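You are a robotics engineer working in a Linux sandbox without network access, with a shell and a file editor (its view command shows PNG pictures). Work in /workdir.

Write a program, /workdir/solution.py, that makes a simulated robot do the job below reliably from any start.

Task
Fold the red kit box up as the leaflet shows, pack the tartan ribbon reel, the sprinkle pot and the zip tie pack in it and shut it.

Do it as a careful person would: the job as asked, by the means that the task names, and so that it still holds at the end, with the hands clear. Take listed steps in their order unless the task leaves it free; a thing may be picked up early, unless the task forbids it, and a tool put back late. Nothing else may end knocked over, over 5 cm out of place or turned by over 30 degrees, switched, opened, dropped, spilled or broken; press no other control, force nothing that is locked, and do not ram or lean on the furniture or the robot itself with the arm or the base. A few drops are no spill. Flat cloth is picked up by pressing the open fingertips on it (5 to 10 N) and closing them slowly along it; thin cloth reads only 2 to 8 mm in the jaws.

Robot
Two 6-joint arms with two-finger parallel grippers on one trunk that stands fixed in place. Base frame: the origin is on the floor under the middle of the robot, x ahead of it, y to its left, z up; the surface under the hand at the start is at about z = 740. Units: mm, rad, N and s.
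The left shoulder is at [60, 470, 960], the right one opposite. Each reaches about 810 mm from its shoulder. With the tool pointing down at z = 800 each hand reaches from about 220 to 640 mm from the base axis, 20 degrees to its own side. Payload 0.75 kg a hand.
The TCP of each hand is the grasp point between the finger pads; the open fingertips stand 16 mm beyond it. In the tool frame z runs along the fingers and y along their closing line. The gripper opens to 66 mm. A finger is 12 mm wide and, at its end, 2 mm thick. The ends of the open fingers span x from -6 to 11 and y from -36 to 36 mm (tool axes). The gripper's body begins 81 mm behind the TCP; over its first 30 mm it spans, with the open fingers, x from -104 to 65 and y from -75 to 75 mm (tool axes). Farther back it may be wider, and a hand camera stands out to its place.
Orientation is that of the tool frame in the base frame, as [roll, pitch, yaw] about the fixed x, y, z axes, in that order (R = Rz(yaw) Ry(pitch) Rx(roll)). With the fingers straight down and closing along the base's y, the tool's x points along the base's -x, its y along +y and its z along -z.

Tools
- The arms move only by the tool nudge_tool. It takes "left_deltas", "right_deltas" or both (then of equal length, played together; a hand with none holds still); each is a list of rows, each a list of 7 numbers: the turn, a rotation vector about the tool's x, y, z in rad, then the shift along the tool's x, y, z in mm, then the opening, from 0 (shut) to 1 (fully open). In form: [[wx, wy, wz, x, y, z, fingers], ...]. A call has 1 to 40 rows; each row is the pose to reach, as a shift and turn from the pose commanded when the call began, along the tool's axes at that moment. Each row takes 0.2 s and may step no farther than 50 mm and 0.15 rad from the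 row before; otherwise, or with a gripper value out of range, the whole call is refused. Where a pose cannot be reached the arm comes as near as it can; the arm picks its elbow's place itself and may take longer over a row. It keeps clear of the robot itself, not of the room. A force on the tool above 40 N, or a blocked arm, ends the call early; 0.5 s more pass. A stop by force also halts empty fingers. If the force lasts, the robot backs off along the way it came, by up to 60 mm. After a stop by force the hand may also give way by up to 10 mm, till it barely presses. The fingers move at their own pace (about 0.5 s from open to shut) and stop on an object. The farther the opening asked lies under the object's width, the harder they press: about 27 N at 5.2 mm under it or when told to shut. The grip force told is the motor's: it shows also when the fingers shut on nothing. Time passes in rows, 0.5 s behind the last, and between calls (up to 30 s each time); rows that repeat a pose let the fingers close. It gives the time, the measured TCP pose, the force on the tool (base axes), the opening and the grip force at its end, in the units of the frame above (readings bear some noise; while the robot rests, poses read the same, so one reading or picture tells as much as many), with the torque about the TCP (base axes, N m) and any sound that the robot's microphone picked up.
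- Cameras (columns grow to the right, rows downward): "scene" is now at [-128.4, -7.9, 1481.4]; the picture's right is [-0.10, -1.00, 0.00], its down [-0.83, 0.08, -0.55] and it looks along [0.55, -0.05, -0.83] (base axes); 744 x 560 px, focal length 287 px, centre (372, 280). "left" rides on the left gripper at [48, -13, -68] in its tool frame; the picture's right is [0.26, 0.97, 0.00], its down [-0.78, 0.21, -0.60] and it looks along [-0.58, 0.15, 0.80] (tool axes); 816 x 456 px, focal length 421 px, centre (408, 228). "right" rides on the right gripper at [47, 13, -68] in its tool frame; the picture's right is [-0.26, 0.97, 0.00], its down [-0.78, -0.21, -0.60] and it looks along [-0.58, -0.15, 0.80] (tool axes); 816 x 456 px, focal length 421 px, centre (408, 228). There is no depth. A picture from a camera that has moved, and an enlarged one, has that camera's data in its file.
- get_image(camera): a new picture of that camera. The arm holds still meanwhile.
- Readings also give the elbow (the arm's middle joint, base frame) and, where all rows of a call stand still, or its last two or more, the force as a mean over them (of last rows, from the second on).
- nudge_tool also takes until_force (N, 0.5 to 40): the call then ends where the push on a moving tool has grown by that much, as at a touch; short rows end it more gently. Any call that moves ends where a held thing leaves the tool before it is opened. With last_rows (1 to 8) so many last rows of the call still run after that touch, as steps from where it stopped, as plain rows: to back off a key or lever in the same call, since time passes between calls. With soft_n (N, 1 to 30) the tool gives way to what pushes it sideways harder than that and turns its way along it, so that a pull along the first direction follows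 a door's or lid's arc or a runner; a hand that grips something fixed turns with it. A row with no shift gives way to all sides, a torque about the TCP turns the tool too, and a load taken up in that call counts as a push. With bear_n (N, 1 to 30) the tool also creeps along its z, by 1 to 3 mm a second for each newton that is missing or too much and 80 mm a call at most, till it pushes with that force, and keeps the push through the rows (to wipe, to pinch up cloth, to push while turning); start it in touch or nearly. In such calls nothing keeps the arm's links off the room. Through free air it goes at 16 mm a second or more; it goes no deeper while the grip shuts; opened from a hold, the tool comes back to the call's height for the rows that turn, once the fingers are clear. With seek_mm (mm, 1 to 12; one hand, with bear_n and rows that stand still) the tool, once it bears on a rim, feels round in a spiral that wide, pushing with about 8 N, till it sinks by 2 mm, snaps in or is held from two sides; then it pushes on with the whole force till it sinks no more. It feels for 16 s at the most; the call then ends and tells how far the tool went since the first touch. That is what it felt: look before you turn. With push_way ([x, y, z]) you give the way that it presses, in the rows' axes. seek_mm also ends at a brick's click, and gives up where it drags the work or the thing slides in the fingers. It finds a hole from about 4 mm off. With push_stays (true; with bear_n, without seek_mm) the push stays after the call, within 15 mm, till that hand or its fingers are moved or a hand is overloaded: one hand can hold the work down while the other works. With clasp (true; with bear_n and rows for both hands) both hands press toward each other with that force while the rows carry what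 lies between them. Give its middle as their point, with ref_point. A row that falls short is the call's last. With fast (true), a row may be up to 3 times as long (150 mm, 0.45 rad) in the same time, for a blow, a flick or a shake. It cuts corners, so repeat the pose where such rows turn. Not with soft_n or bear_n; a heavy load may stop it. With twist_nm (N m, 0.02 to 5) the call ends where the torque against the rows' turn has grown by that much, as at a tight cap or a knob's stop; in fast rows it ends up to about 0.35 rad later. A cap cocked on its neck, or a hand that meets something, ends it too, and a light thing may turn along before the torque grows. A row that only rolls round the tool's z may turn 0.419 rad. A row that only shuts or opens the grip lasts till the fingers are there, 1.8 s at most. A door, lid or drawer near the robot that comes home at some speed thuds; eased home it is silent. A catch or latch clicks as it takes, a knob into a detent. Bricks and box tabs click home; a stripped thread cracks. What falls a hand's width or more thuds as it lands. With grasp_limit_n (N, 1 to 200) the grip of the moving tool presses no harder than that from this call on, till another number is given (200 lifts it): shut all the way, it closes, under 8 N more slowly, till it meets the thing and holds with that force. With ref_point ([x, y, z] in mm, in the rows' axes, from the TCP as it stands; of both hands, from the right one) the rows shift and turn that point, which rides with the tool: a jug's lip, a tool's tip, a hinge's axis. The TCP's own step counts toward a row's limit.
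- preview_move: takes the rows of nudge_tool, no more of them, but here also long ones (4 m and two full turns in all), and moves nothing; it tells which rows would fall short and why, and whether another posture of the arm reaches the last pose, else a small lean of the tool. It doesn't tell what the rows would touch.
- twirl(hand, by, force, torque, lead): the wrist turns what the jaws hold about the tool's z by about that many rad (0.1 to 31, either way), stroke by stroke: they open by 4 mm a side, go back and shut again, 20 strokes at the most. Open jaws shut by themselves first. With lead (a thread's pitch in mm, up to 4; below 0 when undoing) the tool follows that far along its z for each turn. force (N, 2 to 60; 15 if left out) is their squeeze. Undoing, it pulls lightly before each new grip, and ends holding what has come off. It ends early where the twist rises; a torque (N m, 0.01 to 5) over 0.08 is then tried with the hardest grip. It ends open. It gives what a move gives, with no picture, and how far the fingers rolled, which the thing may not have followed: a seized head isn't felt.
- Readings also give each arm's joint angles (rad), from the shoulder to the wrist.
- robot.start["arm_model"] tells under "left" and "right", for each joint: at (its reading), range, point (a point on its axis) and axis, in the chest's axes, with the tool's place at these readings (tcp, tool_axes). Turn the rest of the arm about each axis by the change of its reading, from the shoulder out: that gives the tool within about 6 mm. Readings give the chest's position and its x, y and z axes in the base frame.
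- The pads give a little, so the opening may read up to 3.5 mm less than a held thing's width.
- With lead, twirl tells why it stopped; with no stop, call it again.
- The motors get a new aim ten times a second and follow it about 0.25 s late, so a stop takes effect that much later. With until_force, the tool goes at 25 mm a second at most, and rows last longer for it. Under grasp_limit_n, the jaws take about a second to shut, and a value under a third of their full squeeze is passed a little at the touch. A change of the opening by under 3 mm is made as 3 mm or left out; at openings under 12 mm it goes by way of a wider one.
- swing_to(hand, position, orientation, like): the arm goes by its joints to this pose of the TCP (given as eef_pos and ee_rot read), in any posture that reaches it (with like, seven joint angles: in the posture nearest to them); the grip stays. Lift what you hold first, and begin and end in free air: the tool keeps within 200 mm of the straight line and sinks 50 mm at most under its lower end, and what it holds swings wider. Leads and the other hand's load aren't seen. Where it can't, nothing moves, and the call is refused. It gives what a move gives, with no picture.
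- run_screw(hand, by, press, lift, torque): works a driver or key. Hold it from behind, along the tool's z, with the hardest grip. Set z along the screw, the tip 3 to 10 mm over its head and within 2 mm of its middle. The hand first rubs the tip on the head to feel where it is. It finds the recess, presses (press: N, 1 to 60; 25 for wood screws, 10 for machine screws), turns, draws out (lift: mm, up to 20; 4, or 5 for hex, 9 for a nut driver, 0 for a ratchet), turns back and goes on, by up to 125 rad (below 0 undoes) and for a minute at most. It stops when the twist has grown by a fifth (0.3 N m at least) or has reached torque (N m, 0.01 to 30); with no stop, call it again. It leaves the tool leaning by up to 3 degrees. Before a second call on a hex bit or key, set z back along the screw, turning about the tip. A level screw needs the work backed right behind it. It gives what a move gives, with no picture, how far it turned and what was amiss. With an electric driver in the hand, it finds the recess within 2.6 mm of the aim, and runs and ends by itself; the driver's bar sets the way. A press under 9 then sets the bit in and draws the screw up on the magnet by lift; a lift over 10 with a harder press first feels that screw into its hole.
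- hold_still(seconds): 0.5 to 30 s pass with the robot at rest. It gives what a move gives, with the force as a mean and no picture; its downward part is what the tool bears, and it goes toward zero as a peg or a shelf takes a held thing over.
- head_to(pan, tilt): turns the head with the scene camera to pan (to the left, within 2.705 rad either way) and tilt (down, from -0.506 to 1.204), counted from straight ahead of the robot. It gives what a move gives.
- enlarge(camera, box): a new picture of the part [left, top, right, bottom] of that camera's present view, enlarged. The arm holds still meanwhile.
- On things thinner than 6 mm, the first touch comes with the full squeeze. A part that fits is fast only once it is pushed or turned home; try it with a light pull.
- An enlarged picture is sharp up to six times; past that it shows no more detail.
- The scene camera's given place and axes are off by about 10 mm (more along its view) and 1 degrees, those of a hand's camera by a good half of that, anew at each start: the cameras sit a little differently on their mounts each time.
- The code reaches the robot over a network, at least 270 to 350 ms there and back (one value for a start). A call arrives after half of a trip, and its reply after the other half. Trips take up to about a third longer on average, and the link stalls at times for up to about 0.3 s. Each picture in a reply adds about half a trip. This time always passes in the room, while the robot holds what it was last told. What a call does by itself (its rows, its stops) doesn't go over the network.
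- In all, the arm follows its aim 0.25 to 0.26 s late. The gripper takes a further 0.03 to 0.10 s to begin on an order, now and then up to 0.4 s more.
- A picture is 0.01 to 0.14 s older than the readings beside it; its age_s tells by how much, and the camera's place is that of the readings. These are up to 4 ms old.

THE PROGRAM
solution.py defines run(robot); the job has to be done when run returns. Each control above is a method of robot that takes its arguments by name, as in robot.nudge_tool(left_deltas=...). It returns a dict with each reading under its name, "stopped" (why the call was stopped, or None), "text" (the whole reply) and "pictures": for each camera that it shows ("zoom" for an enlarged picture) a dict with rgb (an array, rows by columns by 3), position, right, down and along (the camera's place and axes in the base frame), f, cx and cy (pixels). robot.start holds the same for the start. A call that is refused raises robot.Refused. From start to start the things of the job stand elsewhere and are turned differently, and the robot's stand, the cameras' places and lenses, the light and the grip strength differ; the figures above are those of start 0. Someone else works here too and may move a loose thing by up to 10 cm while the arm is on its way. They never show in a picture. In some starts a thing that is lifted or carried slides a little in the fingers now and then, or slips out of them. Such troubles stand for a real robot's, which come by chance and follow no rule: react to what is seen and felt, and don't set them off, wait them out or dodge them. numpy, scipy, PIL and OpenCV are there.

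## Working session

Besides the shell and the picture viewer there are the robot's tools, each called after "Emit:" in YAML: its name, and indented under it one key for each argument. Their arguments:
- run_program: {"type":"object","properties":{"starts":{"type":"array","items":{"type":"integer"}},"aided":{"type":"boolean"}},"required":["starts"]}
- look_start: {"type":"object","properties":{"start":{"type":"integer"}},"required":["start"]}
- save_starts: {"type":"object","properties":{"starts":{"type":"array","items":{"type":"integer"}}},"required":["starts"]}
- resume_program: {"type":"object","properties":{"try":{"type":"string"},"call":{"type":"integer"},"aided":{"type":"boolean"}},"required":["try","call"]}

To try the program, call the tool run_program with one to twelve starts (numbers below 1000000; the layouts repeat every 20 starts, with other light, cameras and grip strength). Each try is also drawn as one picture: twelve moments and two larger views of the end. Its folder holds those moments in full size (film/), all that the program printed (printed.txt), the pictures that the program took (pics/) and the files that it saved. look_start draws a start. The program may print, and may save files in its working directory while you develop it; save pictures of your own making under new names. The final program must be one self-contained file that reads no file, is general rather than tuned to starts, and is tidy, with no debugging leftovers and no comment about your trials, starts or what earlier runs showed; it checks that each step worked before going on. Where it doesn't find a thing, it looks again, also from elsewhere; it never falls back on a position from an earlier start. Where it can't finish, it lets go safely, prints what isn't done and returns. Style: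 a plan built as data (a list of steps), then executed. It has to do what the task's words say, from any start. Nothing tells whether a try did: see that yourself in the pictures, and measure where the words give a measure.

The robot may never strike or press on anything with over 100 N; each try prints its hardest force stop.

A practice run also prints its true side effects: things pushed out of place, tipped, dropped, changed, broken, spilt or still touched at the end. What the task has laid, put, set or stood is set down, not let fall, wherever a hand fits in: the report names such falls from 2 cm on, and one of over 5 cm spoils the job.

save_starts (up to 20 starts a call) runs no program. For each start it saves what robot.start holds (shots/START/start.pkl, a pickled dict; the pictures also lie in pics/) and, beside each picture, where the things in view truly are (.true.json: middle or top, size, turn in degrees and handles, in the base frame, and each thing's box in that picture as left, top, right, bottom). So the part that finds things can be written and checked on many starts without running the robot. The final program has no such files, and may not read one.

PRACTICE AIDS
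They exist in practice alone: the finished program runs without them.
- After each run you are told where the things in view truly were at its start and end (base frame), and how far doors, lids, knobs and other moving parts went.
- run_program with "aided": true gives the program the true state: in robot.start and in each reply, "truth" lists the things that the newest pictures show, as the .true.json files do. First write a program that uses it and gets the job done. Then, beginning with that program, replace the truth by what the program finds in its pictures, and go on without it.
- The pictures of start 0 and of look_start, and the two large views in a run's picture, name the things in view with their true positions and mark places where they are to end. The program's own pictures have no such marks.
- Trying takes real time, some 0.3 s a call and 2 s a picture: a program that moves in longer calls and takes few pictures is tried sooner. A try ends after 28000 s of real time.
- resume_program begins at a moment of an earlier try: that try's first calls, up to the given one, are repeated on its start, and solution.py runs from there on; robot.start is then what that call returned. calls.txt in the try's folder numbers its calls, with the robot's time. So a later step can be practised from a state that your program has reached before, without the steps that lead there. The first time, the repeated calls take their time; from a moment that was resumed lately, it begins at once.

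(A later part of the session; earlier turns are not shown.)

```bash
cd /workdir && cat src/g_plan.py src/h_calib.py
```

```text
# ---------------------------------------------------------------------------- planning and moving
# A stroke is a list of keys in the box frame: a tool pose, the opening, the force to push
# with, the mm to go in a row and the rows to rest. A choice is one way to make a stroke.

Key = namedtuple('Key', 'T gap push step rest', defaults=(NOTHING, 6, 0))
Choice = namedtuple('Choice', 'cost hand keys tag spheres', defaults=(None,))
ASIDE = {'left': pose(DOWN, (340, 260, 960)), 'right': pose(DOWN, (340, -380, 960))}
PARKED = {'left': pose(DOWN, (330, 480, 1000)), 'right': pose(DOWN, (330, -560, 1000))}


def key(R, point, touch, *rest, **named):
    """The key that has the tool's point touch at a point of the box frame."""
    return Key(pose(R, np.asarray(point, float) - R @ touch), *rest, **named)


def lifted(k, height, step=12):
    return k._replace(T=shifted(k.T, height * UP), push=NOTHING, step=step, rest=0)


def low_corner(R):
    """The x of the fingertip's edge that is lowest at this orientation."""
    return TIP_X[0] if R[2, 0] > 0.02 else TIP_X[1] if R[2, 0] < -0.02 else tip()[0]


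def leaning(lean, toward, flip):
    """The tool leaning back toward a bearing, with the jaws across the lean."""
    way = np.array([cos(toward), sin(toward), 0])
    return frame(-way * tan(lean) - UP, flip * cross(UP, way))


def bearing(B, hand, spot):
    """The direction of the hand's shoulder from a spot, in the box frame."""
    d = apply(inv(B), SHOULDER[hand])[:2] - spot
    return np.degrees(np.arctan2(d[1], d[0]))


def strain(q):
    """How awkward a posture is; infinite where it is of no use."""
    if margin(q) < 0.1 or q[2] < 0.5 or q[4] < 0.25:
        return np.inf
    excess = ((1.2 - q[2]) / 0.35, (0.55 - q[4]) / 0.2, (0.35 - margin(q)) / 0.2,
              (abs(q[3]) - 0.8) / 0.6)
    return sum(max(0, e) ** 2 for e in excess)


class Room:
    """What the hands keep clear of when the box stands at B, but for the things to touch."""

    def __init__(self, job, B, touch=(), least=4):
        self.B, self.least = B, least
        blocks = [b for name, b in {**job.things, **job.items}.items() if name not in touch]
        self.things = len(blocks)
        for name, F in zip(NAMES, places(job.angles)):
            corners = CORNERS[name]
            if name not in touch and apply(F, corners)[:, 2].max() > 6:
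                blocks.append(Block(B @ F, corners.min(0), corners.max(0) + CARD * UP))
        self.poses, self.low, self.high = (np.array(column) for column in zip(*blocks))

    def distances(self, points):
        local = (points - self.poses[:, None, :3, 3]) @ self.poses[:, :3, :3]
        return block_distance(local, self.low[:, None], self.high[:, None]).min(1)

    def box_gap(self, angles):
        return self.distances(box_points(self.B, angles))[:self.things].min()

    def hand_gap(self, hand, T, gap):
        points = apply(T, hand_points(hand, gap))
        return min(self.distances(points).min(), points[24:, 2].min() - TABLE)

    def rate(self, choice):
        """The choice with the cost of its postures added, or None if it cannot be made."""
        postures, cost, gap = [], 0, np.inf
        for k in choice.keys:
            q = ik(choice.hand, self.B @ k.T)
            cost = max(cost, strain(q))
            if cost == np.inf or postures and np.abs(q - postures[-1]).max() > 1.5:
                return None
            postures.append(q)
        some = [*zip(postures, choice.keys)][::-max(1, len(postures) // 8)]
        for _, k in some + [(None, choice.keys[0])]:
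            gap = min(gap, self.hand_gap(choice.hand, self.B @ k.T, k.gap))
            if gap < self.least:
                return None
        return choice._replace(cost=choice.cost + cost + (max(0, 16 - gap) / 6) ** 2,
                               spheres=[(q, k.gap) for q, k in some])

    def rank(self, choices, count=60):
        best = sorted(filter(None, map(self.rate, choices)), key=lambda c: c.cost)[:count]
        return [c._replace(spheres=np.concatenate([arm_spheres(c.hand, *s) for s in c.spheres]))
                for c in best]


def best_pair(first, second, mismatch=lambda a, b: 0):
    """The cheapest two choices that the two hands can make together: cost and the two."""
    best = (np.inf, None, None)
    for a, b in product(first, second):
        cost = a.cost + b.cost + mismatch(a.tag, b.tag)
        if a.hand != b.hand and cost < best[0]:
            gap = sphere_gap(a.spheres, b.spheres)
            cost += np.inf if gap < 6 else (max(0, 35 - gap) / 12) ** 2
            best = min(best, (cost, a, b), key=lambda option: option[0])
    return best


def route(job, hand, T, gap):
    """A free way to T, as the poses up and across, and those down."""
    room, other, start = Room(job, job.box), job.arms[OTHER[hand]].spheres(), job.arms[hand].goal()
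    random = np.random.default_rng(job.attempt)
    detours = [[], [ASIDE[hand]], [PARKED[hand]]] + [
        [shifted(between(start, T, random.uniform()), random.uniform((-120, -150, 0), (60, 150, 160)))]
        for _ in range(40)]

    def free(poses, least):
        return all(room.hand_gap(hand, P, gap) > least for P in poses)

    for clear, vias, height in product((14 if job.calibrated else 30, 5), detours,
                                       (810, 840, 870, 910, 960, 1020, 1080)):
        ends = [shifted(E, max(0, height - E[2, 3]) * UP) for E in (start, *vias, T)]
        postures = [ik(hand, E) for E in ends]
        if any(margin(q) < 0.06 or q[2] < 0.3 for q in postures):
            continue
        across = []
        for a, b in zip(postures, postures[1:]):
            n = max(np.abs(b - a).max() / 0.11, count_steps(fk(hand, a), fk(hand, b), 38, 0.125))
            across += list(np.linspace(a, b, int(n) + 2)[1:])
        up, down = line(start, ends[0], 25, 0.1), line(ends[-1], T, 22, 0.1)
        if (free((fk(hand, q) for q in across[:-1]), clear)
                and all(sphere_gap(arm_spheres(hand, q, gap), other) > 8 for q in across[:-1])
                and all(free(leg, min(clear, room.hand_gap(hand, E, gap)) - 5)
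                        for leg, E in ((up, start), (down, T)))):
            return up + [fk(hand, q) for q in across], down
    raise Stuck(f'there is no free way for the {hand} hand')


def go(job, hand, T, gap, check=None):
    """Takes a hand through free air to T; check is called before it comes down."""
    arm = job.arms[hand]
    if np.abs(arm.solve(T) - arm.q).max() < 0.06:
        return stroke(job, hand, [Key(inv(job.box) @ T, gap, step=8)])
    across, down = route(job, hand, T, max(gap, arm.gap))
    path = [(P, arm.gap if k < 2 else gap, NOTHING) for k, P in enumerate(across + down)]
    arm.trim = np.zeros(6)
    if check:
        job.play({hand: path[:len(across)]})
        check()
        path = path[len(across):]
    job.play({hand: path})


def reach(job, hand, keys, check=None):
    go(job, hand, job.box @ keys[0].T, keys[0].gap, check)


def strokes(job, keys, **options):
    """Takes each hand through its keys, all in the same time."""
    paths = {}
    for hand in keys:
        arm = job.arms[hand]
        arm.trim, path = np.zeros(6), [(arm.goal(), arm.gap, arm.push)]
        for k in keys[hand]:
            (A, gap, push), T, force = path[-1], job.box @ k.T, job.box[:3, :3] @ k.push
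            n = max(count_steps(A, T, k.step, k.step / 90), int(norm(force - push) / 6 + .99))
            path += [(between(A, T, t), gap + (k.gap - gap) * t, push + (force - push) * t)
                     for t in np.minimum(np.arange(1, n + 1 + k.rest) / n, 1)]
        paths[hand] = path[1:]
    n = max(map(len, paths.values()))
    job.play({hand: [path[int(np.ceil((k + 1) * len(path) / n)) - 1] for k in range(n)]
              for hand, path in paths.items()}, **options)


def stroke(job, hand, keys, **options):
    strokes(job, {hand: keys}, **options)


def present(job, hand):
    """The key that a hand is at."""
    arm = job.arms[hand]
    return Key(inv(job.box) @ arm.goal(), arm.gap, job.box[:3, :3].T @ arm.push)


def shortfall(job, hand):
    """By how much the fingertips have fallen short of their goal, in the box frame."""
    goal, there = apply(job.arms[hand].goal(), tip()), apply(job.where(hand), tip())
    return job.box[:3, :3].T @ (goal - there)


def settle(job, hand, tolerance=2, tries=2):
    """Leans on the joints until the hand is where it is meant to be."""
    arm = job.arms[hand]
    for _ in range(tries):
        if norm(shortfall(job, hand)) < tolerance:
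            break
        arm.trim = np.clip(arm.trim + arm.q - job.joints(hand), -.05, .05)
        job.play({hand: [(arm.goal(), arm.gap, arm.push)] * 2})


def let_go(job, *hands):
    """Eases off whichever of the hands is pressing, and lifts it."""
    for hand in hands:
        if norm(job.arms[hand].push) > 0:
            k = present(job, hand)
            stroke(job, hand, [lifted(k, 0), lifted(k, 25)])


def park(job, *hands):
    let_go(job, *hands)
    for hand in sorted(hands, key=lambda h: -job.arms[h].goal()[2, 3]):
        if count_steps(job.arms[hand].goal(), PARKED[hand], 20, 0.2) > 1:
            go(job, hand, PARKED[hand], job.arms[hand].gap)


def back_off(job):
    """Frees both hands after a mishap and brings them to their parking places."""
    for hand, arm in job.arms.items():
        k = Key(inv(job.box) @ job.where(hand), max(arm.gap, 30), rest=2)
        if job.where(hand)[2, 3] < 980:
            out = k._replace(T=shifted(k.T, -45 * k.T[:3, 2]), step=9, rest=0)
            for keys in ([k, out], [k, lifted(k, 45)], [k]):
                try:
                    stroke(job, hand, keys, grasp_limit_n=200)
                    break
                except Stuck:
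                    arm.q = job.joints(hand)
    for hand in SIGN:
        try:
            park(job, hand)
        except Stuck:
            job.arms[hand].q = job.joints(hand)
        job.swing(hand, PARKED[hand])


def measure(job, guesses):
    """Looks at creases, and takes the hands out of the view until the first can be seen."""
    idle = [hand for hand in SIGN if not job.arms[hand].push.any()]
    for hands in ((), idle[:1], idle, SIGN):
        park(job, *hands)
        try:
            if job.look(guesses) >= set(list(guesses)[:1]):
                return
        except Stuck:
            pass
    raise Stuck('the box cannot be made out')


# ---------------------------------------------------------------------------- holding and sliding

def press_keys(R, spot, gap, force, level=CARD):
    touch = (low_corner(R), 0, TIP_Z)
    return [key(R, (*spot, level + 19), touch, gap), key(R, (*spot, level + 1), touch, gap),
            key(R, (*spot, level), touch, gap, -force * UP)]


def holds(job, B, hands, spots):
    """The ways to hold the box down with open fingertips at one of the spots (x, y, force)."""
    room, found, lightest = Room(job, B), [], min(spot[2] for spot in spots)
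    for hand, (*spot, force) in product(hands, spots):
        found += room.rank([
            Choice((lean / 45) ** 2 + (force - lightest) / 3, hand,
                   press_keys(leaning(lean, bearing(B, hand, spot) + swing, flip), spot, 60, force),
                   spot)
            for lean, swing, flip in product((12, 24, 34, 44), (-45, -20, 0, 25), (1, -1))], 14)
    return sorted(found, key=lambda choice: choice.cost)


def make_way(job, choice):
    """Takes the other hand off if it stands where this choice needs room."""
    other = OTHER[choice.hand]
    let_go(job, *SIGN)
    if sphere_gap(job.arms[other].spheres(), choice.spheres) < 30:
        go(job, other, ASIDE[other], job.arms[other].gap)


def hold_down(job, hold):
    make_way(job, hold)
    reach(job, hold.hand, hold.keys, job.check_box)
    stroke(job, hold.hand, hold.keys[1:3])
    job.check_box()


def slide(job, goal):
    """Slides the box over the table under the fingertips of both hands."""
    way, room = line(np.eye(4), inv(job.box) @ goal, 25, 0.1), Room(job, job.box)
    reaches = {'left': (-30, -65) + (-130, -180) * int(job.angles['front wall'] < 5),
               'right': (30, 65) + (130, 230) * int(job.angles['back wall'] < 5)}
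    ranked, arrived = [], Room(job, goal)
    for hand, ys in reaches.items():
        choices = []
        for spot, lean, swing, flip in product(product((-55, 0, 55), ys), (6, 20, 35, 45),
                                               (-45, 0, 45), (1, -1)):
            R = leaning(lean, bearing(job.box, hand, spot) + swing, flip)
            choices.append(Choice((lean / 30) ** 2 - abs(spot[1]) / 150, hand,
                                  press_keys(R, spot, 0, 11), spot))
        ranked.append(room.rank(filter(None, map(arrived.rate, choices)), 40))
    _, *pair = best_pair(*ranked)
    if pair[0] is None:
        raise Stuck('the hands find no place from which to slide the box')
    make_way(job, pair[0])
    for choice in pair:
        reach(job, choice.hand, choice.keys, job.check_box if choice is pair[1] else None)
    strokes(job, {choice.hand: choice.keys[1:] for choice in pair})
    for _ in range(3):
        strokes(job, {hand: [k._replace(T=M @ k.T, step=12) for M in way]
                      for hand in SIGN for k in [present(job, hand)]})
        job.box = goal
        job.look()
        if count_steps(job.box, goal, 4, 0.02) == 1:
            break
        way = line(np.eye(4), inv(job.box) @ goal, 25, 0.1)
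    eased = {hand: k._replace(T=shifted(k.T, -shortfall(job, hand) * (1, 1, 0)))
             for hand in SIGN for k in [present(job, hand)]}
    strokes(job, {hand: [k._replace(push=k.push / 2), lifted(k, 0), lifted(k, 25)]
                  for hand, k in eased.items()})


def arrange(job, home, planner, later={}, ease=1.5, enough=9):
    """Gives the planner's choices, after sliding the box near home if that serves them.

    later holds crease angles that also need room; ease is what it is worth not to slide.
    """
    def remoteness(B):
        turned = heading(B) % 360 - 180
        return (((B[0, 3] - home[0]) / 28) ** 2 + ((B[1, 3] - home[1]) / 70) ** 2
                + (turned / 7) ** 2)

    def clearance(B):
        room = Room(job, B)
        return min(room.box_gap(job.angles), room.box_gap({**job.angles, **later}))

    plan = planner(job.box) if clearance(job.box) > 1 else (np.inf,)
    best, goal, tried = plan[0] + remoteness(job.box) - ease, None, 0
    grid = product(range(-90, 31, 15), range(-180, 31, 12), range(150, 201, 10))
    for B in sorted((on_table(home[0] + x, home[1] + y, yaw) for x, y, yaw in grid), key=remoteness):
        if remoteness(B) > best - (plan[0] if plan[0] < enough else 0) or tried > 24 and best < np.inf:
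            break
        if clearance(B) > 5:
            other, tried = planner(B), tried + 1
            cost = other[0] + remoteness(B) + max(0, 14 - clearance(B)) / 3
            if cost < best:
                plan, best, goal = other, cost, B
    if goal is not None:
        slide(job, goal)
        plan = planner(job.box)
    if plan[0] == np.inf:
        raise Stuck('the hands find no postures for it')
    return plan[1:]


def with_holder(job, work, touch, hands, spots, mismatch=lambda a, b: 0, least=4):
    """A planner for a stroke of one hand while the other holds the box down."""
    def planner(B):
        ranked = Room(job, B, touch, least).rank(work(B) if callable(work) else work)
        helpers = [hand for hand in hands if any(choice.hand != hand for choice in ranked)]
        return best_pair(ranked, holds(job, B, helpers, spots), mismatch)
    return planner


# ---------------------------------------------------------------------------- calibration

Sighting = namedtuple('Sighting', 'view points pixels normals')
LOOSE = np.array([.03, .03, .06, 25, 25, 15])


def misfit(sighting, camera):
    view, points, pixels, normals = sighting
    return ((view.project(camera, points) - pixels) * normals).sum(1)


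def finger_sighting(view, mount, gap, reach):
    """The outline of the two dark fingers in a picture of their hand's camera."""
    points, normals = [], []
    for side in (1, -1):
        corners = np.array([(x, side * (gap / 2 + y), TIP_Z - d) for d in (0, 38)
                            for x in (TIP_X[0] - .365 * d, TIP_X[1] + .194 * d)
                            for y in (.103 * d - .19, 1.56 + .459 * d)])
        pixels = view.project(mount, corners)
        hull = cv2.convexHull(np.float32(pixels), returnPoints=False)[:, 0]
        for a, b in zip(hull, np.roll(hull, -1)):
            n = int(min(norm(pixels[b] - pixels[a]) / 3, 25)) * (min(a, b) < 4)
            normal = unit((pixels[b] - pixels[a])[::-1] * (1, -1))
            points += [corners[a] + (corners[b] - corners[a]) * (k + .5) / n for k in range(n)]
            normals += [normal * np.sign(normal @ (pixels[a] - pixels.mean(0)))] * n
    points, normals = np.array(points), np.array(normals)
    pixels = view.project(mount, points)
    light = sample(view.rgb.max(2), pixels[:, None]
                   + np.arange(-reach - 4, reach + 4.5)[:, None] * normals[:, None])
    good = (light[:, :-6] < 70) & (light[:, 6:] > light[:, :-6] + 45)
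    offset, found = peaks(light[:, 4:-2] - light[:, 2:-4], good, 4 * reach)
    found &= view.inside(pixels, reach)
    pixels = pixels + offset[:, None] * normals
    return Sighting(view, points[found], pixels[found], normals[found])


def fit_mount(arm, shots):
    """Finds how the camera truly sits on its hand, from (view, opening) pairs."""
    x, spread = np.zeros(6), np.repeat((.012, 4), 3)
    for reach in (30, 14, 6, 3):
        seen = [finger_sighting(view, arm.told_mount @ twist(x), gap, reach) for view, gap in shots]

        def errors(x):
            return np.concatenate([misfit(s, arm.told_mount @ twist(x)) for s in seen] + [x / spread])
        x = least_squares(errors, x, x_scale=spread, loss='cauchy', f_scale=reach / 4).x
    arm.mount = arm.told_mount @ twist(x)


def fit_arms(job, sightings, rough):
    """Finds the blank's place and the arms' joint offsets from (hand, joints, sighting)."""
    spread = np.r_[15, 15, 1.7, np.tile([.02] * 6 + [.005, .005, .001, 2, 2, 1], 2)]

    def unpack(x):
        box = on_table(*(x[:3] + (rough[0, 3], rough[1, 3], heading(rough))))
        return box, {hand: (y[:6], twist(y[6:])) for hand, y in zip(SIGN, x[3:].reshape(2, 12))}

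    def errors(x):
        box, arms = unpack(x)
        return np.concatenate([
            misfit(s, inv(box) @ fk(hand, q + arms[hand][0]) @ arms[hand][1] @ job.arms[hand].mount)
            * np.sqrt(12 / len(s.points)) for hand, q, s in sightings] + [0.7 * x / spread])

    solution = least_squares(errors, 0 * spread, x_scale=spread, loss='soft_l1')
    job.box, arms = unpack(solution.x)
    for hand, arm in job.arms.items():
        arm.offsets, arm.tool = arms[hand]
    return np.sqrt((solution.fun ** 2).sum() / 12 / len(sightings))


def vantage_points(job, hand, count=8):
    """Varied poses from which the hand's camera sees much of the blank's outline."""
    random, room = np.random.default_rng(job.attempt), Room(job, job.box, least=35)
    outline, found = box_points(job.box, FLAT)[OUTLINE[3]], []
    for _ in range(6000):
        R = turn(UP, random.uniform(0, 360)) @ turn(X, random.uniform(0, 35))
        R = R @ turn(UP, random.uniform(0, 360)) @ DOWN
        T = pose(R, random.uniform((-130, -200, 70), (130, 200, 170)))
        seen = apply(inv(job.box @ T @ job.arms[hand].mount), outline)
        u, v = (seen[:, :2] / np.maximum(seen[:, 2:], 1)).T
        shown = (np.abs(u) < .95) & (v > -.53) & (v < np.where(np.abs(u) < .3, .53, -.28))
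        choice = shown.sum() > 28 and room.rate(Choice(0, hand, [Key(T, FULL_GAP)], None))
        if choice and choice.cost < 2.5 and margin(ik(hand, job.box @ shifted(T, 70 * UP))) > 0.2:
            found.append((job.box @ T, ik(hand, job.box @ T)))
            if len(found) == 60:
                break
    if len(found) < count:
        raise Stuck(f'the {hand} hand cannot look at the blank')
    known, chosen = np.eye(6) * 1e-3, []
    for _ in range(count):
        gains = [J.T @ J for J in (jacobian(hand, q) * np.repeat((1, .1), 3)[:, None]
                                   for _, q in found)]
        best = int(np.argmax([np.linalg.slogdet(known + gain)[1] for gain in gains]))
        known += gains[best]
        chosen.append(found.pop(best))
    return [T for T, _ in sorted(chosen, key=lambda pair: pair[1][5])]


def find_blank(job):
    """Finds the flat blank, turning the head if need be; gives its view and the camera over it."""
    pan, tilt = job.reply['head pan, tilt']
    for turned in (None, (0, 0.95), (0.5, 0.95), (-0.5, 0.95), (pan, tilt)):
        if turned:
            job.call('head_to', pan=float(turned[0]), tilt=float(turned[1]))
        for B in search(job.overview(), FLAT, (400, -100), range(0, 360, 5)):
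            view = job.zoom(box_points(B, FLAT), 12)
            fit = view.refine(inv(B) @ view.camera, FLAT, LOOSE, 0, (40, 24, 12, 6, 3, 3))
            if fit.share > 0.7:
                B = view.camera @ inv(fit.camera)
                job.box = on_table(B[0, 3], B[1, 3], heading(B))
                return view, fit.camera
    raise Stuck('the flat blank is not to be seen')


def set_scene_camera(job, view, over_box):
    """Corrects the scene camera so that it sees the blank where that is known to be."""
    correction = inv(view.camera) @ job.box @ over_box
    job.scene_mount = job.scene_mount @ correction
    job.scene.camera, view.camera = job.scene.camera @ correction, view.camera @ correction


def survey(job):
    """Finds the things around the box that hands and box have to keep clear of."""
    view = job.overview()
    for name, shape, xs, ys, least in (('leaflet', LEAFLET, (430, 780), (-480, 230), 0.45),
                                       ('tray', TRAY, (260, 660), (-80, 480), 0.6)):
        block, merit = find_bright(view, shape, xs, ys)
        if merit > least:
            job.things[name] = block
    locate_items(job)


def sight_blank(job, hand, joints, view, reaches):
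    """The blank's outline in a hand camera's view, as a list of one sighting or none."""
    arm = job.arms[hand]
    camera = inv(job.box) @ fk(hand, joints + arm.offsets) @ arm.tool @ arm.mount
    fit = view.refine(camera, FLAT, 2 * LOOSE, 0, reaches)
    edges = view.match(view.edges(fit.camera, FLAT), 3)
    found = Sighting(view, edges.point, edges.pixel, edges.normal)
    return [(hand, joints, found)] * int(fit.share > 0.75)


def calibrate(job):
    """Finds the blank, and from its outline the errors of both arms and all three cameras."""
    for hand in SIGN:
        job.swing(hand, PARKED[hand])
    view, over_box = find_blank(job)
    set_scene_camera(job, view, over_box)
    survey(job)
    rough, shots, sightings = job.box, [], []
    for hand in ('right', 'left'):
        fingers = []
        for k, T in enumerate(vantage_points(job, hand)):
            go(job, hand, T, 40 if k % 2 else FULL_GAP)
            job.wait(0.6)
            shots.append((hand, job.joints(hand), job.hand_view(hand)))
            fingers.append((shots[-1][2], job.reading(hand, 'opening')))
            if k in (1, 7):
                fit_mount(job.arms[hand], fingers)
            sightings += sight_blank(job, *shots[-1], (70, 45, 25, 12, 6, 4))
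            if len(sightings) > 1:
                fit_arms(job, sightings, rough)
        park(job, hand)
    sightings = sum((sight_blank(job, *shot, (16, 8, 4)) for shot in shots), [])
    if min(sum(seen[0] == hand for seen in sightings) for hand in SIGN) < 6:
        raise Stuck('a hand camera saw too little of it')
    error = fit_arms(job, sightings, rough)
    set_scene_camera(job, view, over_box)
    before = job.box
    job.look()
    if count_steps(before, job.box, 2.5, 0.012) > 1 or error > 2.5:
        raise Moved('the blank did not lie still')
    job.calibrated = True
    survey(job)
```

```bash
cd /workdir && cat src/i_walls.py src/j_lid.py src/k_items.py src/z_run.py
```

```text
# ---------------------------------------------------------------------------- sides and ears
# A flat panel offers nothing to grip. One finger's inner face is pressed against its edge
# and lifts it by friction; the crease keeps enough of that bend for the tip to get under.

OVERBEND = {'side': (156, 168), 'ear': (147, 156), 'wing': (160, 170), 'flap': (105, 125)}


def overbend(job, name):
    """How far to bend a crease so that it springs back to its angle; farther with each try."""
    first, most = OVERBEND[name.split()[-1]]
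    return min(first + 5 * job.attempt, most)


def scooper(u, lean, flip, tilt=4.5):
    """Makes keys for the finger whose inner face pushes an edge that points along u."""
    R = frame(-u * tan(tilt) - cross(UP, u) * tan(lean) - UP, flip * u)

    def make(p, push=NOTHING, step=6, gap=62, rest=0):
        touch = (low_corner(R), flip * gap / 2, TIP_Z)
        return key(R, (p[0], p[1], max(p[2], -1)), touch, gap, push, step, rest)
    return make


def arc(u, angle):
    return cos(angle) * u + sin(angle) * UP


def crack_keys(make, hinge, u, length, force):
    """Lifts a flat panel by the friction at its edge."""
    edge = hinge + length * u - 2.5 * UP
    keys = [make(edge + 7 * u + 32 * UP), make(edge + 7 * u, -3 * UP, 5, rest=1),
            make(edge, -force / 2 * u - 3 * UP, 2), make(edge, -force * u - 2 * UP, 2)]
    for a, step in ((75 / length, 0.5), (300 / length, 2.3),
                    *product((7, 13, 19, 25, 32), [length / 22])):
        out, normal = arc(u, a), arc(u, a + 90)
        push = min(1, a / 13) * 230 / length * normal - force * (1 - a / 120) * out
        keys.append(make(hinge + length * out - 2.3 * normal, push, step))
    return keys


def behind(F, edge, u, depth, tilt=4.5):
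    """Where a fingertip bears a panel (pose F, lying along u when flat), and its way to push."""
    out, normal = F[:3, :3] @ u, F[:3, 2]
    if out @ u < sin(tilt + 1):
        return apply(F, edge) - depth * out, normal
    return apply(F, edge) - depth * arc(u, 89 - tilt), arc(u, 184.5 - tilt)


def side_strokes(side, y, later, lean, flip, now=0, top=156, force=18):
    """The strokes that crack a side's crease, leave its edge, bend it over and come back."""
    u, name = SIGN[side] * X, f'{side} side'
    make, edge = scooper(u, SIGN[side] * lean, flip), 146.6 * u + later * Y

    def at(a):
        return behind(place(name, {name: a}), edge, u, 11)

    crack = crack_keys(make, 96.4 * u + y * Y + CARD / 2 * UP, u, 50.2, force)
    leave = [crack[-1]._replace(push=crack[-1].push / 4), crack[0]._replace(step=8)]
    if now < 25:
        over = [make(edge + 7 * u + 30 * UP), make(edge + 7 * u - UP, -2 * UP, 5, rest=1),
                make(edge - UP, -8 * u - UP, 3)]
    else:
        over = [make(at(now)[0] + 10 * u + z * UP, gap=44) for z in (36, 0)]
    for a, push in ((20, 9), (30, 8), (45, 7), (60, 6), (75, 6), (90, 6), (105, 7), (120, 8),
                    (135, 8), (top, 9)):
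        point, way = at(a)
        over += [make(point, push * way, 5, 62 - a / 6)] * int(a > now)
    back = [make(point, step=10, gap=40) for point in
            (at(125)[0], at(100)[0], at(78)[0], 116 * u + later * Y + 66 * UP)]
    return crack, leave, over, back


def fold_side(job, side):
    name, ys = f'{side} side', (-80, -40, 0, 40, 80)
    now, top = job.angles[name], overbend(job, name)
    tags = [(hand, (y, np.clip(y + on * SIGN[hand], -85, 85), lean * SIGN[hand], flip))
            for hand, y, on, lean, flip in product(SIGN, ys, (0, 45), (0, 4, 8), (1, -1))]
    work = [Choice((tag[2] / 3) ** 2 + abs(tag[1] - tag[0]) / 60, hand,
                   sum(side_strokes(side, *tag, now, top)[2 * int(now > 3):], []), tag)
            for hand, tag in tags]
    planner = with_holder(job, work, family(name), SIGN, [(-45 * SIGN[side], y, 21) for y in ys],
                          lambda tag, spot: ((tag[0] - spot[1]) / 20) ** 2, least=2)
    work, hold = arrange(job, (385 + 15 * SIGN[side], -90), planner, {name: 90})
    hold_down(job, hold)
    for force in (18, 20, 22, 24) * int(now <= 3):
        crack, leave = side_strokes(side, *work.tag, force=force)[:2]
        reach(job, work.hand, crack)
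        stroke(job, work.hand, crack[1:])
        borne = job.reading(work.hand, 'grasp_force') > 0.8
        stroke(job, work.hand, leave)
        if borne:
            break
    over, back = side_strokes(side, *work.tag, now, top)[2:]
    reach(job, work.hand, over)
    stroke(job, work.hand, over[1:])
    settle(job, work.hand)
    job.wait(12)
    stroke(job, work.hand, back)
    job.angles.update(zip(family(name), (90, -30, -30)))


def ear_keys(side, end, toward, first, last, flip, now, top):
    """Pushes an ear round, low down, while the tool leans toward a side and turns along."""
    s, e = SIGN[side], 1 if end == 'back' else -1

    def way(a):
        return np.array([-s * sin(a), e * cos(a), 0])

    def at(a, z, step=7, rest=0):
        yaw = np.interp(a, (10, 120), (first, last))
        askew, normal = max(a, 0) - yaw, way(max(a, 0) + 90)
        clear = 0.14 + (0.38 if flip * s * e * askew > 0 else 0.23) * abs(sin(askew))
        R = frame(toward + normal * max(0, clear - toward @ normal) - UP, -flip * way(yaw + 90))
        point = (s * 96.4, e * 98.3, z + 12) + 42 * way(a) - 3 * way(a + 90)
        return key(R, point, tip(58, flip), 58, step=step, rest=rest)

    keys = [at(now - 20, 56), at(now - 20, 5)]
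    keys += [at(a, np.interp(a, (50, top), (5, -3))) for a in np.linspace(now, top, 10)]
    return keys + [at(top, -4, rest=20), at(120, -6), at(95, -8), at(66, -8), at(66, 56, 12)]


def fold_ear(job, side, end):
    name, s, e = f'{side} {end} ear', SIGN[side], 1 if end == 'back' else -1

    def work(B):
        for hand, first, last, lean, flip in product(SIGN, (0, 20), (60, 75, 88), (0, 20, 35),
                                                     (1, -1)):
            a = bearing(B, hand, (96 * s, 98 * e))
            keys = ear_keys(side, end, -tan(lean) * np.array([cos(a), sin(a), 0]), first, last,
                            flip, job.angles[name], overbend(job, name))
            yield Choice(abs(last - 75) / 30 + (lean / 25) ** 2, hand, keys, None)

    levers = {(x, y): np.hypot(x - 96 * s, y - 98 * e)
              for x, y in product((-50, 0, 50), (-130, -55, 0, 55))}
    spots = [(*spot, max(7, lever / 10 - 12)) for spot, lever in levers.items() if lever > 110]
    planner = with_holder(job, work, (name, f'{side} side'), SIGN, spots)
    work, hold = arrange(job, (370, -90), planner, ease=3)
    hold_down(job, hold)
    reach(job, work.hand, work.keys)
    stroke(job, work.hand, work.keys[1:])


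# ---------------------------------------------------------------------------- the rolled front wall

FRONT = ROLL + ('right front ear', 'left front ear')
BASE_SPOTS = list(product((0, 20, 45), (30, 65), [15]))


def rolled(angles):
    return place('inner wall', dict(zip(ROLL, angles)))


def front_keys(x, lean, flip, tilt):
    """Gets under the inner wall's edge and pushes the front panels up, tilting on the way."""
    end = 210.5 if 35 < abs(x) < 71 else 207.5

    def at(angles, depth, force, step):
        tilted = np.interp(sum(angles), (19, 74), (4.5, tilt))
        point, way = behind(rolled(angles), (x, -end, 0), -Y, depth + end - 207.5, tilted)
        return scooper(-Y, lean, flip, tilted)(point, force * way + min(force, 1.5) * UP, step)

    make = scooper(-Y, lean, flip)
    keys = [make((x, -end - 9, 40)), make((x, -end - 9, -1), -3 * UP, 6, rest=1),
            make((x, -end, -1), 8 * Y - 2 * UP, 2)]
    keys += [at(*stage) for stage in (
        ((3, 1, 1), 1, 9, 2), ((10, 5, 4), 2, 9, 4), ((22, 14, 8), 4, 7, 6), ((40, 24, 10), 8, 5, 7),
        ((56, 30, 10), 12, 4, 7), ((68, 36, 10), 14, 4, 7),
        ((45, 26, 6), 14, 0, 12), ((26, 20, 2), 14, 0, 12), ((12, 14, 0), 14, 0, 12))]
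    return keys + [make((x, -end - 12, 50), step=12)]


def front_is_up(job):
    return job.angles['front wall'] + job.angles['wall top'] > 20


def raise_front(job):
    work = [Choice((lean / 4) ** 2 + (x / 60) ** 2 + tilt / 30, 'left',
                   front_keys(x, lean, flip, tilt), x)
            for x, lean, flip, tilt in product((-20, 0, 20, 53), (0, 4, 8), (1, -1), (4.5, 22, 38))]
    planner = with_holder(job, work, FRONT, ['right'], BASE_SPOTS,
                          lambda x, spot: ((x - spot[0]) / 20) ** 2)
    work, hold = arrange(job, (360, -90), planner)
    hold_down(job, hold)
    for _ in range(3):
        reach(job, 'left', work.keys)
        stroke(job, 'left', work.keys[1:])
        job.look({'front wall': (0, 45), 'wall top': (0, 24)})
        if front_is_up(job):
            break


def jaws(outer, inner, tilt, flip, push=NOTHING, step=5):
    """The key with the fingertips at two points and the tool tilted about the line between."""
    y = unit(np.subtract(inner, outer))
    R = turn(y, tilt) @ frame(y * y[2] - UP, flip * y)
    return key(R, np.add(outer, inner) / 2, tip(), norm(np.subtract(inner, outer)), push, step)


def tuck_keys(x, tilt, flip, sprung):
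    """One finger stands the front wall up; the other rolls the inner wall over and down."""
    def astride(inner, lean, gap, push=NOTHING, step=6):
        return jaws(inner - gap * arc(Y, lean), inner, tilt, flip, push, step)

    stages = [((25, 30, 0), 30, 38, 30, 2), ((45, 38, 0), 32, 45, 54, 2),
              ((65, 42, 2), 36, 45, 54, 2), ((83, 46, 4), 38, 45, 54, 2),
              ((86, 56, 8), 35, 35, 52, 3), ((84, 64, 16), 32, 22, 54, 4),
              ((83, 70, 28), 32, 12, 56, 6)]
    if sprung:
        keys, stages = [astride(np.array([x, -104, z]), 40, 62) for z in (120, 78)], stages[4:]
    else:
        keys = [astride(np.array([x, *p]), 24, 0.5, step=9) for p in ((-205, 80), (-200, 34))]
    for angles, down, lean, gap, force in stages:
        F = rolled(angles)
        keys.append(astride(apply(F, (x, -159.5 - down, 0)), lean, gap, force * unit(F[:3, 2] - UP)))
    for y, z, slope, force in ((-66, 37, 2, 7), (-66, 24, 3, 7), (-66, 12, 3, 7), (-66, 3, 3, 5),
                               (-80, 3, 2, 1), (-92, 3, 1, 0)):
        keys.append(jaws((x, -105, z + slope), (x, y, z), tilt, flip, -force * UP, 4))
    return keys + [keys[-1]._replace(gap=0, rest=5)]


def roll_is_down(job):
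    return job.angles['front wall'] > 82 and job.angles['wall top'] > 60


def tuck_front(job):
    """Rolls the wall top over and the inner wall down until its tabs sink into their slots."""
    sprung = sum(job.angles[name] for name in ROLL) > 100
    work = [Choice((x / 20) ** 2 + (tilt / 12) ** 2, 'left', tuck_keys(x, tilt, flip, sprung), x)
            for x, tilt, flip in product((0, 20), (0, 12, -12, 22, -22), (1, -1))]
    work, hold = arrange(job, (360, -90), with_holder(job, work, FRONT, ['right'], BASE_SPOTS))
    hold_down(job, hold)
    reach(job, 'left', work.keys)
    stroke(job, 'left', work.keys[1:])
    pinch = work.keys[-1]
    for squeeze in (6, 4, 3, 2):
        stroke(job, 'left', [pinch._replace(rest=9)], grasp_limit_n=squeeze)
    stroke(job, 'left', [pinch._replace(gap=30, rest=2)])
    stroke(job, 'left', [lifted(pinch._replace(gap=30), 68)], grasp_limit_n=200)
    job.angles.update(zip(ROLL, (90, 82, 98)))


def click_front(job):
    """Presses on the wall top until both tabs have clicked home."""
    x = (0, 53, -53)[job.attempt % 3]
    work = [Choice((tilt / 15) ** 2 + (turned / 40) ** 2, 'left',
                   press_keys(turn(UP, turned) @ jaws(-Y, Y, tilt, flip).T[:3, :3], (x, -98.5), 0,
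                              18 + job.attempt, 54), None)
            for tilt, turned, flip in product((0, 12, -12, 24, -24), (0, 30, -30), (1, -1))]
    work, hold = arrange(job, (360, -90), with_holder(job, work, FRONT, ['right'], BASE_SPOTS),
                         ease=8)
    reach(job, 'left', work.keys)
    stroke(job, 'left', [work.keys[0]._replace(rest=3), *work.keys[1:]])
    let_go(job, 'left')
# ---------------------------------------------------------------------------- the lid

LID = BACK + WINGS
FRONT_SPOTS = list(product((0, 30), (-40, -60), [19]))
LID_HOME = (380, -90)


def hinged(name, *angles):
    return place(name, dict(zip(BACK, angles)))


def flap_edge(job, x=0):
    return apply(place('flap', job.angles), (x, 389, 0))


def lift_keys(x, lean, flip):
    """Lifts the flat lid by the flap's edge, so that it stays a little off the table."""
    make, hinge = scooper(Y, lean, flip), np.array([x, 152.7, CARD / 2])
    return crack_keys(make, hinge, Y, 236.3, 12) + [
        make(hinge + 236 * arc(Y, 23), -2 * arc(Y, 30), 9), make(hinge + 260 * arc(Y, 18), step=9)]


def lift_lid(job):
    work = [Choice((lean / 4) ** 2 + (x / 60) ** 2, 'right', lift_keys(x, lean, flip), x)
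            for x, lean, flip in product((0, -30, 30), (0, 4, -4), (1, -1))]
    planner = with_holder(job, work, LID, ['left'], FRONT_SPOTS,
                          lambda x, spot: ((x - spot[0]) / 20) ** 2)
    work, hold = arrange(job, LID_HOME, planner, ease=0.5)
    hold_down(job, hold)
    reach(job, 'right', work.keys)
    stroke(job, 'right', work.keys[1:])


def raise_keys(edge, lean, flip):
    """Gets under the flap's edge and pushes lid and back wall up, and past upright."""
    make = scooper(Y, lean, flip, 35)
    pointing = make(NOTHING).T[:3, 2]

    def at(angle, depth=45, step=11):
        F = hinged('flap', min(angle, 90), max(angle - 90, 0))
        way = pointing if angle < 55 else -F[:3, 1]
        return make(apply(F, (edge[0], 389, 0)) + depth * way, step=step)

    low = np.array([edge[0], edge[1], max(edge[2] - 25, -1)])
    first = np.degrees(np.arcsin(min(1, (edge[2] + 40) / 287)))
    keys = [make(low + (0, 22, 50)), make(low + 22 * Y, -2 * UP, rest=1),
            make(low - 18 * Y, -2 * UP)] + [at(angle) for angle in np.linspace(first, 120, 11)]
    keys += [keys[-1]._replace(rest=15)] + [at(a, step=16) for a in np.linspace(120, 45, 7)[1:]]
    return keys + [at(45, -25, 16)]


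def raise_back(job):
    work = [Choice((lean / 15) ** 2 + (x / 60) ** 2, 'right',
                   raise_keys(flap_edge(job, x), lean, flip), None)
            for x, lean, flip in product((0, -30, 30), (0, 12, -12), (1, -1))]
    work_on_lid(job, work, ease=1.5)


def work_on_lid(job, work, ease=5):
    """Makes the best of the right hand's strokes while the left holds the box down."""
    work, hold = arrange(job, LID_HOME, with_holder(job, work, LID, ['left'], FRONT_SPOTS), ease=ease)
    hold_down(job, hold)
    reach(job, 'right', work.keys)
    stroke(job, 'right', work.keys[1:])


def pinch_keys(at, now, top, dwell):
    """Pinches a panel, bends it to top and lets go where it comes to rest.

    at(angle) gives the tool's pose for each angle of the panel's crease.
    """
    def away(k):
        return k._replace(T=shifted(k.T, -50 * k.T[:3, 2]), step=12, rest=0)

    start, end = Key(at(now), 44, step=7), Key(at(0.63 * top - 7), 24, rest=2)
    keys = [away(start), start, start._replace(gap=0, rest=3)]
    keys += [Key(at(a), 0, step=9) for a in np.linspace(now, top, 11)[1:]]
    keys += [keys[-1]._replace(rest=dwell)]
    keys += [Key(at(a), 0, step=8) for a in np.linspace(top, 0.63 * top - 7, 5)[1:]]
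    return keys + [end, away(end)]


def fold_wing(job, side):
    name, s = f'{side} wing', SIGN[side]

    def at(flip, tilt, angle):
        way = (-s * tan(np.interp(angle, (40, 140), (10, tilt))), -1, 0)
        grip = key(frame(way, flip * UP), (s * 121, 308, CARD / 2), tip(), 0)
        return place(name, {**job.angles, name: angle}) @ grip.T

    work_on_lid(job, [
        Choice(abs(tilt - 30) / 5, 'right',
               pinch_keys(partial(at, flip, tilt), job.angles[name], overbend(job, name), 70), None)
        for flip, tilt in product((1, -1), (30, 24, 36))])


def fold_flap(job):
    top = overbend(job, 'flap')

    def at(x, flip, low, angle):
        share = np.interp(angle, (20, top), (1, low))
        grip = key(frame(-Y, flip * UP), (x, 366, CARD / 2), tip(), 0)
        return hinged('flap', *(share * job.angles[name] for name in BACK[:2]), angle) @ grip.T

    work_on_lid(job, [
        Choice(3 * (1 - low) + abs(x) / 40, 'right',
               pinch_keys(partial(at, x, flip, low), job.angles['flap'], top, 0), None)
        for x, flip, low in product((0, -30, 30), (1, -1), (1, 0.8, 0.6, 0.4))])


def camera_up(lean, toward):
    R = leaning(lean, toward, 1)
    return R if R[2, 0] > 0 else leaning(lean, toward, -1)


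def lower_keys(job, R):
    """Pushes the lid from behind until it is ajar, and then down; the last three do that."""
    def at(wall, lid, along, force=0, step=9, off=0):
        F = hinged('lid', wall, lid)
        return key(R, apply(F, (0, 152.7 + along, -3 - off)), tip(), 0, force * F[:3, 2], step)

    now = np.array([job.angles[name] for name in BACK[:2]])
    keys = [at(*now, 172, off=30), at(*now, 172, off=10)]
    keys += [at(*angles, 172) for angles in np.linspace(now, np.maximum(now, (68, 32)), 5)[1:]]
    keys += [at(76, max(32, now[1]), 120, 1), at(86, max(32, now[1]), 65, 2)]
    keys += [at(90, max(lid, now[1]), 60, 3, step) for lid, step in ((36, 5), (45, 3), (55, 3),
                                                                     (63, 3), (72, 3))]
    return keys + [at(90, lid, 60, force, 2) for lid, force in ((72, 8), (78, 9), (86, 12))]


def flap_keys(job, R):
    """Comes down in front of the flap, pushes it in over the inner wall and comes off it."""
    def at(angle, offset, push=NOTHING, step=9):
        return key(R, apply(hinged('flap', 90, 72, angle), (0, 389, 0)) + offset, tip(), 40, push, step)

    now = job.angles['flap']
    before = [at(now, (0, -22, -8)), at(now, (0, -6, -12))]
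    before.insert(0, lifted(before[0], 78 - before[0].T[2, 3], 9))
    push = [at(angle, -12 * UP, 7 * Y, 4) for angle in np.linspace(now + 5, 85, 3)]
    push.append(key(R, (0, -88, 58), tip(), 40, 6 * Y, 4))
    return before, push, [key(R, (0, *point), tip(), 40) for point in ((-104, 62), (-110, 85))]


def shut_lid(job):
    """The right hand brings the lid down while the left guides the flap in behind the front."""
    pushers = [Choice(abs(lean - 48) / 10 + abs(toward - 90) / 30, 'right',
                      lower_keys(job, camera_up(lean, toward)), None)
               for lean, toward in product((40, 48, 55), (90, 70, 50))]
    guides = [Choice(abs(lean - 40) / 10 + abs(toward + 90) / 20, 'left',
                     press_keys(camera_up(lean, toward), (0, -98.5), 40, 15, 54.5), toward)
              for lean, toward in product((32, 40, 48), (-90, -80, -100))]
    pusher, guide = arrange(job, LID_HOME, lambda B: best_pair(
        Room(job, B, LID).rank(pushers), Room(job, B, FRONT).rank(guides)), ease=5)
    hold_down(job, guide)
    reach(job, 'right', pusher.keys)
    stroke(job, 'right', pusher.keys[1:-3])
    job.angles.update({'back wall': 90, 'lid': 72})
    job.look({'lid': (50, 84)})
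    if job.angles['lid'] < 62:
        raise Stuck('the lid catches on something')
    R = camera_up(30, guide.tag)
    before, push, out = flap_keys(job, R)
    k = present(job, 'left')
    stroke(job, 'left', [lifted(k, 0), lifted(k, 6), *before])
    strokes(job, {'left': push, 'right': pusher.keys[-3:-2]})
    stroke(job, 'right', pusher.keys[-2:])
    press = press_keys(R, (0, -78), 40, 20, 54.5)
    stroke(job, 'left', [*out, lifted(press[0], 10), *press[1:]])
    job.angles.update(zip(BACK, (90, 92, 86)))
    let_go(job, 'right', 'left')
    park(job, *SIGN)
    job.wait(3)
def locate_items(job):
    if 'tray' in job.things:
        job.things['items'] = Block(job.things['tray'].pose, (-118, -56, -12), (118, 56, 19))
# ---------------------------------------------------------------------------- the plan
# A step says what it is to do, how, the range in which to look for each crease afterwards,
# and how to tell that it is done.

Step = namedtuple('Step', 'text act creases done')
TRIES = 5


def folding(name, act, low, high, least, others={}):
    return Step(f'fold the {name}', act, {name: (low, high), **others},
                lambda job: job.angles[name] >= least)


def make_plan(job):
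    """The steps in the leaflet's order; first comes the side for which the blank lies better."""
    sides = ('right', 'left') if job.box[0, 3] > 385 else ('left', 'right')
    front = {'front wall': (0, 96), 'wall top': (0, 96), 'inner wall': (0, 112)}
    return [
        *(folding(f'{side} side', partial(fold_side, side=side), 0, 112, 88,
                  dict.fromkeys(family(f'{side} side')[1:], (-70, 10))) for side in sides),
        *(folding(f'{side} {end} ear', partial(fold_ear, side=side, end=end), -60, 110, 78,
                  {f'{side} side': (70, 104)}) for side in sides[::-1] for end in ('back', 'front')),
        Step('raise the front wall', raise_front, {'front wall': (0, 45), 'wall top': (0, 24)},
             front_is_up),
        Step('roll the inner wall down', tuck_front, front, roll_is_down),
        Step('click the tabs home', click_front, front,
             lambda job: job.clicks > 1 and roll_is_down(job)),
        Step('lift the lid off the table', lift_lid, {'lid': (0, 12), 'back wall': (0, 12)},
             lambda job: flap_edge(job)[2] > 8),
        Step('raise the back wall', raise_back, {'back wall': (0, 50), 'lid': (0, 40)},
             lambda job: job.angles['back wall'] + job.angles['lid'] > 35),
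        *(folding(f'{side} wing', partial(fold_wing, side=side), 0, 110, 87.5,
                  {'lid': (5, 35), 'flap': (-25, 10)}) for side in ('right', 'left')),
        folding('flap', fold_flap, -25, 85, 40, {'lid': (5, 35)}),
        Step('shut the lid', shut_lid, {'lid': (20, 98), 'back wall': (25, 95)},
             lambda job: job.angles['lid'] > 85 and job.angles['back wall'] > 84)]


PREPARATION = [Step('find the blank', calibrate, {}, lambda job: job.calibrated)]


def attempt(job, step):
    """Makes one try at a step and looks at what came of it; says whether that could be seen."""
    try:
        try:
            step.act(job)
        except Moved:
            let_go(job, *SIGN)
        except Stuck as trouble:
            print(f'Trying to {step.text}: {trouble}.')
            back_off(job)
        if job.calibrated:
            measure(job, step.creases)
        return True
    except Stuck as trouble:
        print(f'After trying to {step.text}: {trouble}.')
        return False


def execute(job, steps):
    """Carries the steps out in their order; gives those that are left undone."""
    for k, step in enumerate(steps):
        seen, job.attempt = True, 0
        while not (seen and step.done(job)):
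            if job.attempt == TRIES:
                return steps[k:]
            seen = attempt(job, step)
            job.attempt += 1
    return []


def run(robot):
    job = Job(robot)
    undone = execute(job, PREPARATION) or execute(job, make_plan(job))
    if undone:
        try:
            back_off(job)
        except Stuck as trouble:
            print(f'Parking the hands: {trouble}.')
        print('Not done: ' + '; '.join(step.text for step in undone)
              + ('.' if job.calibrated else '; and so all of the job.'))
```

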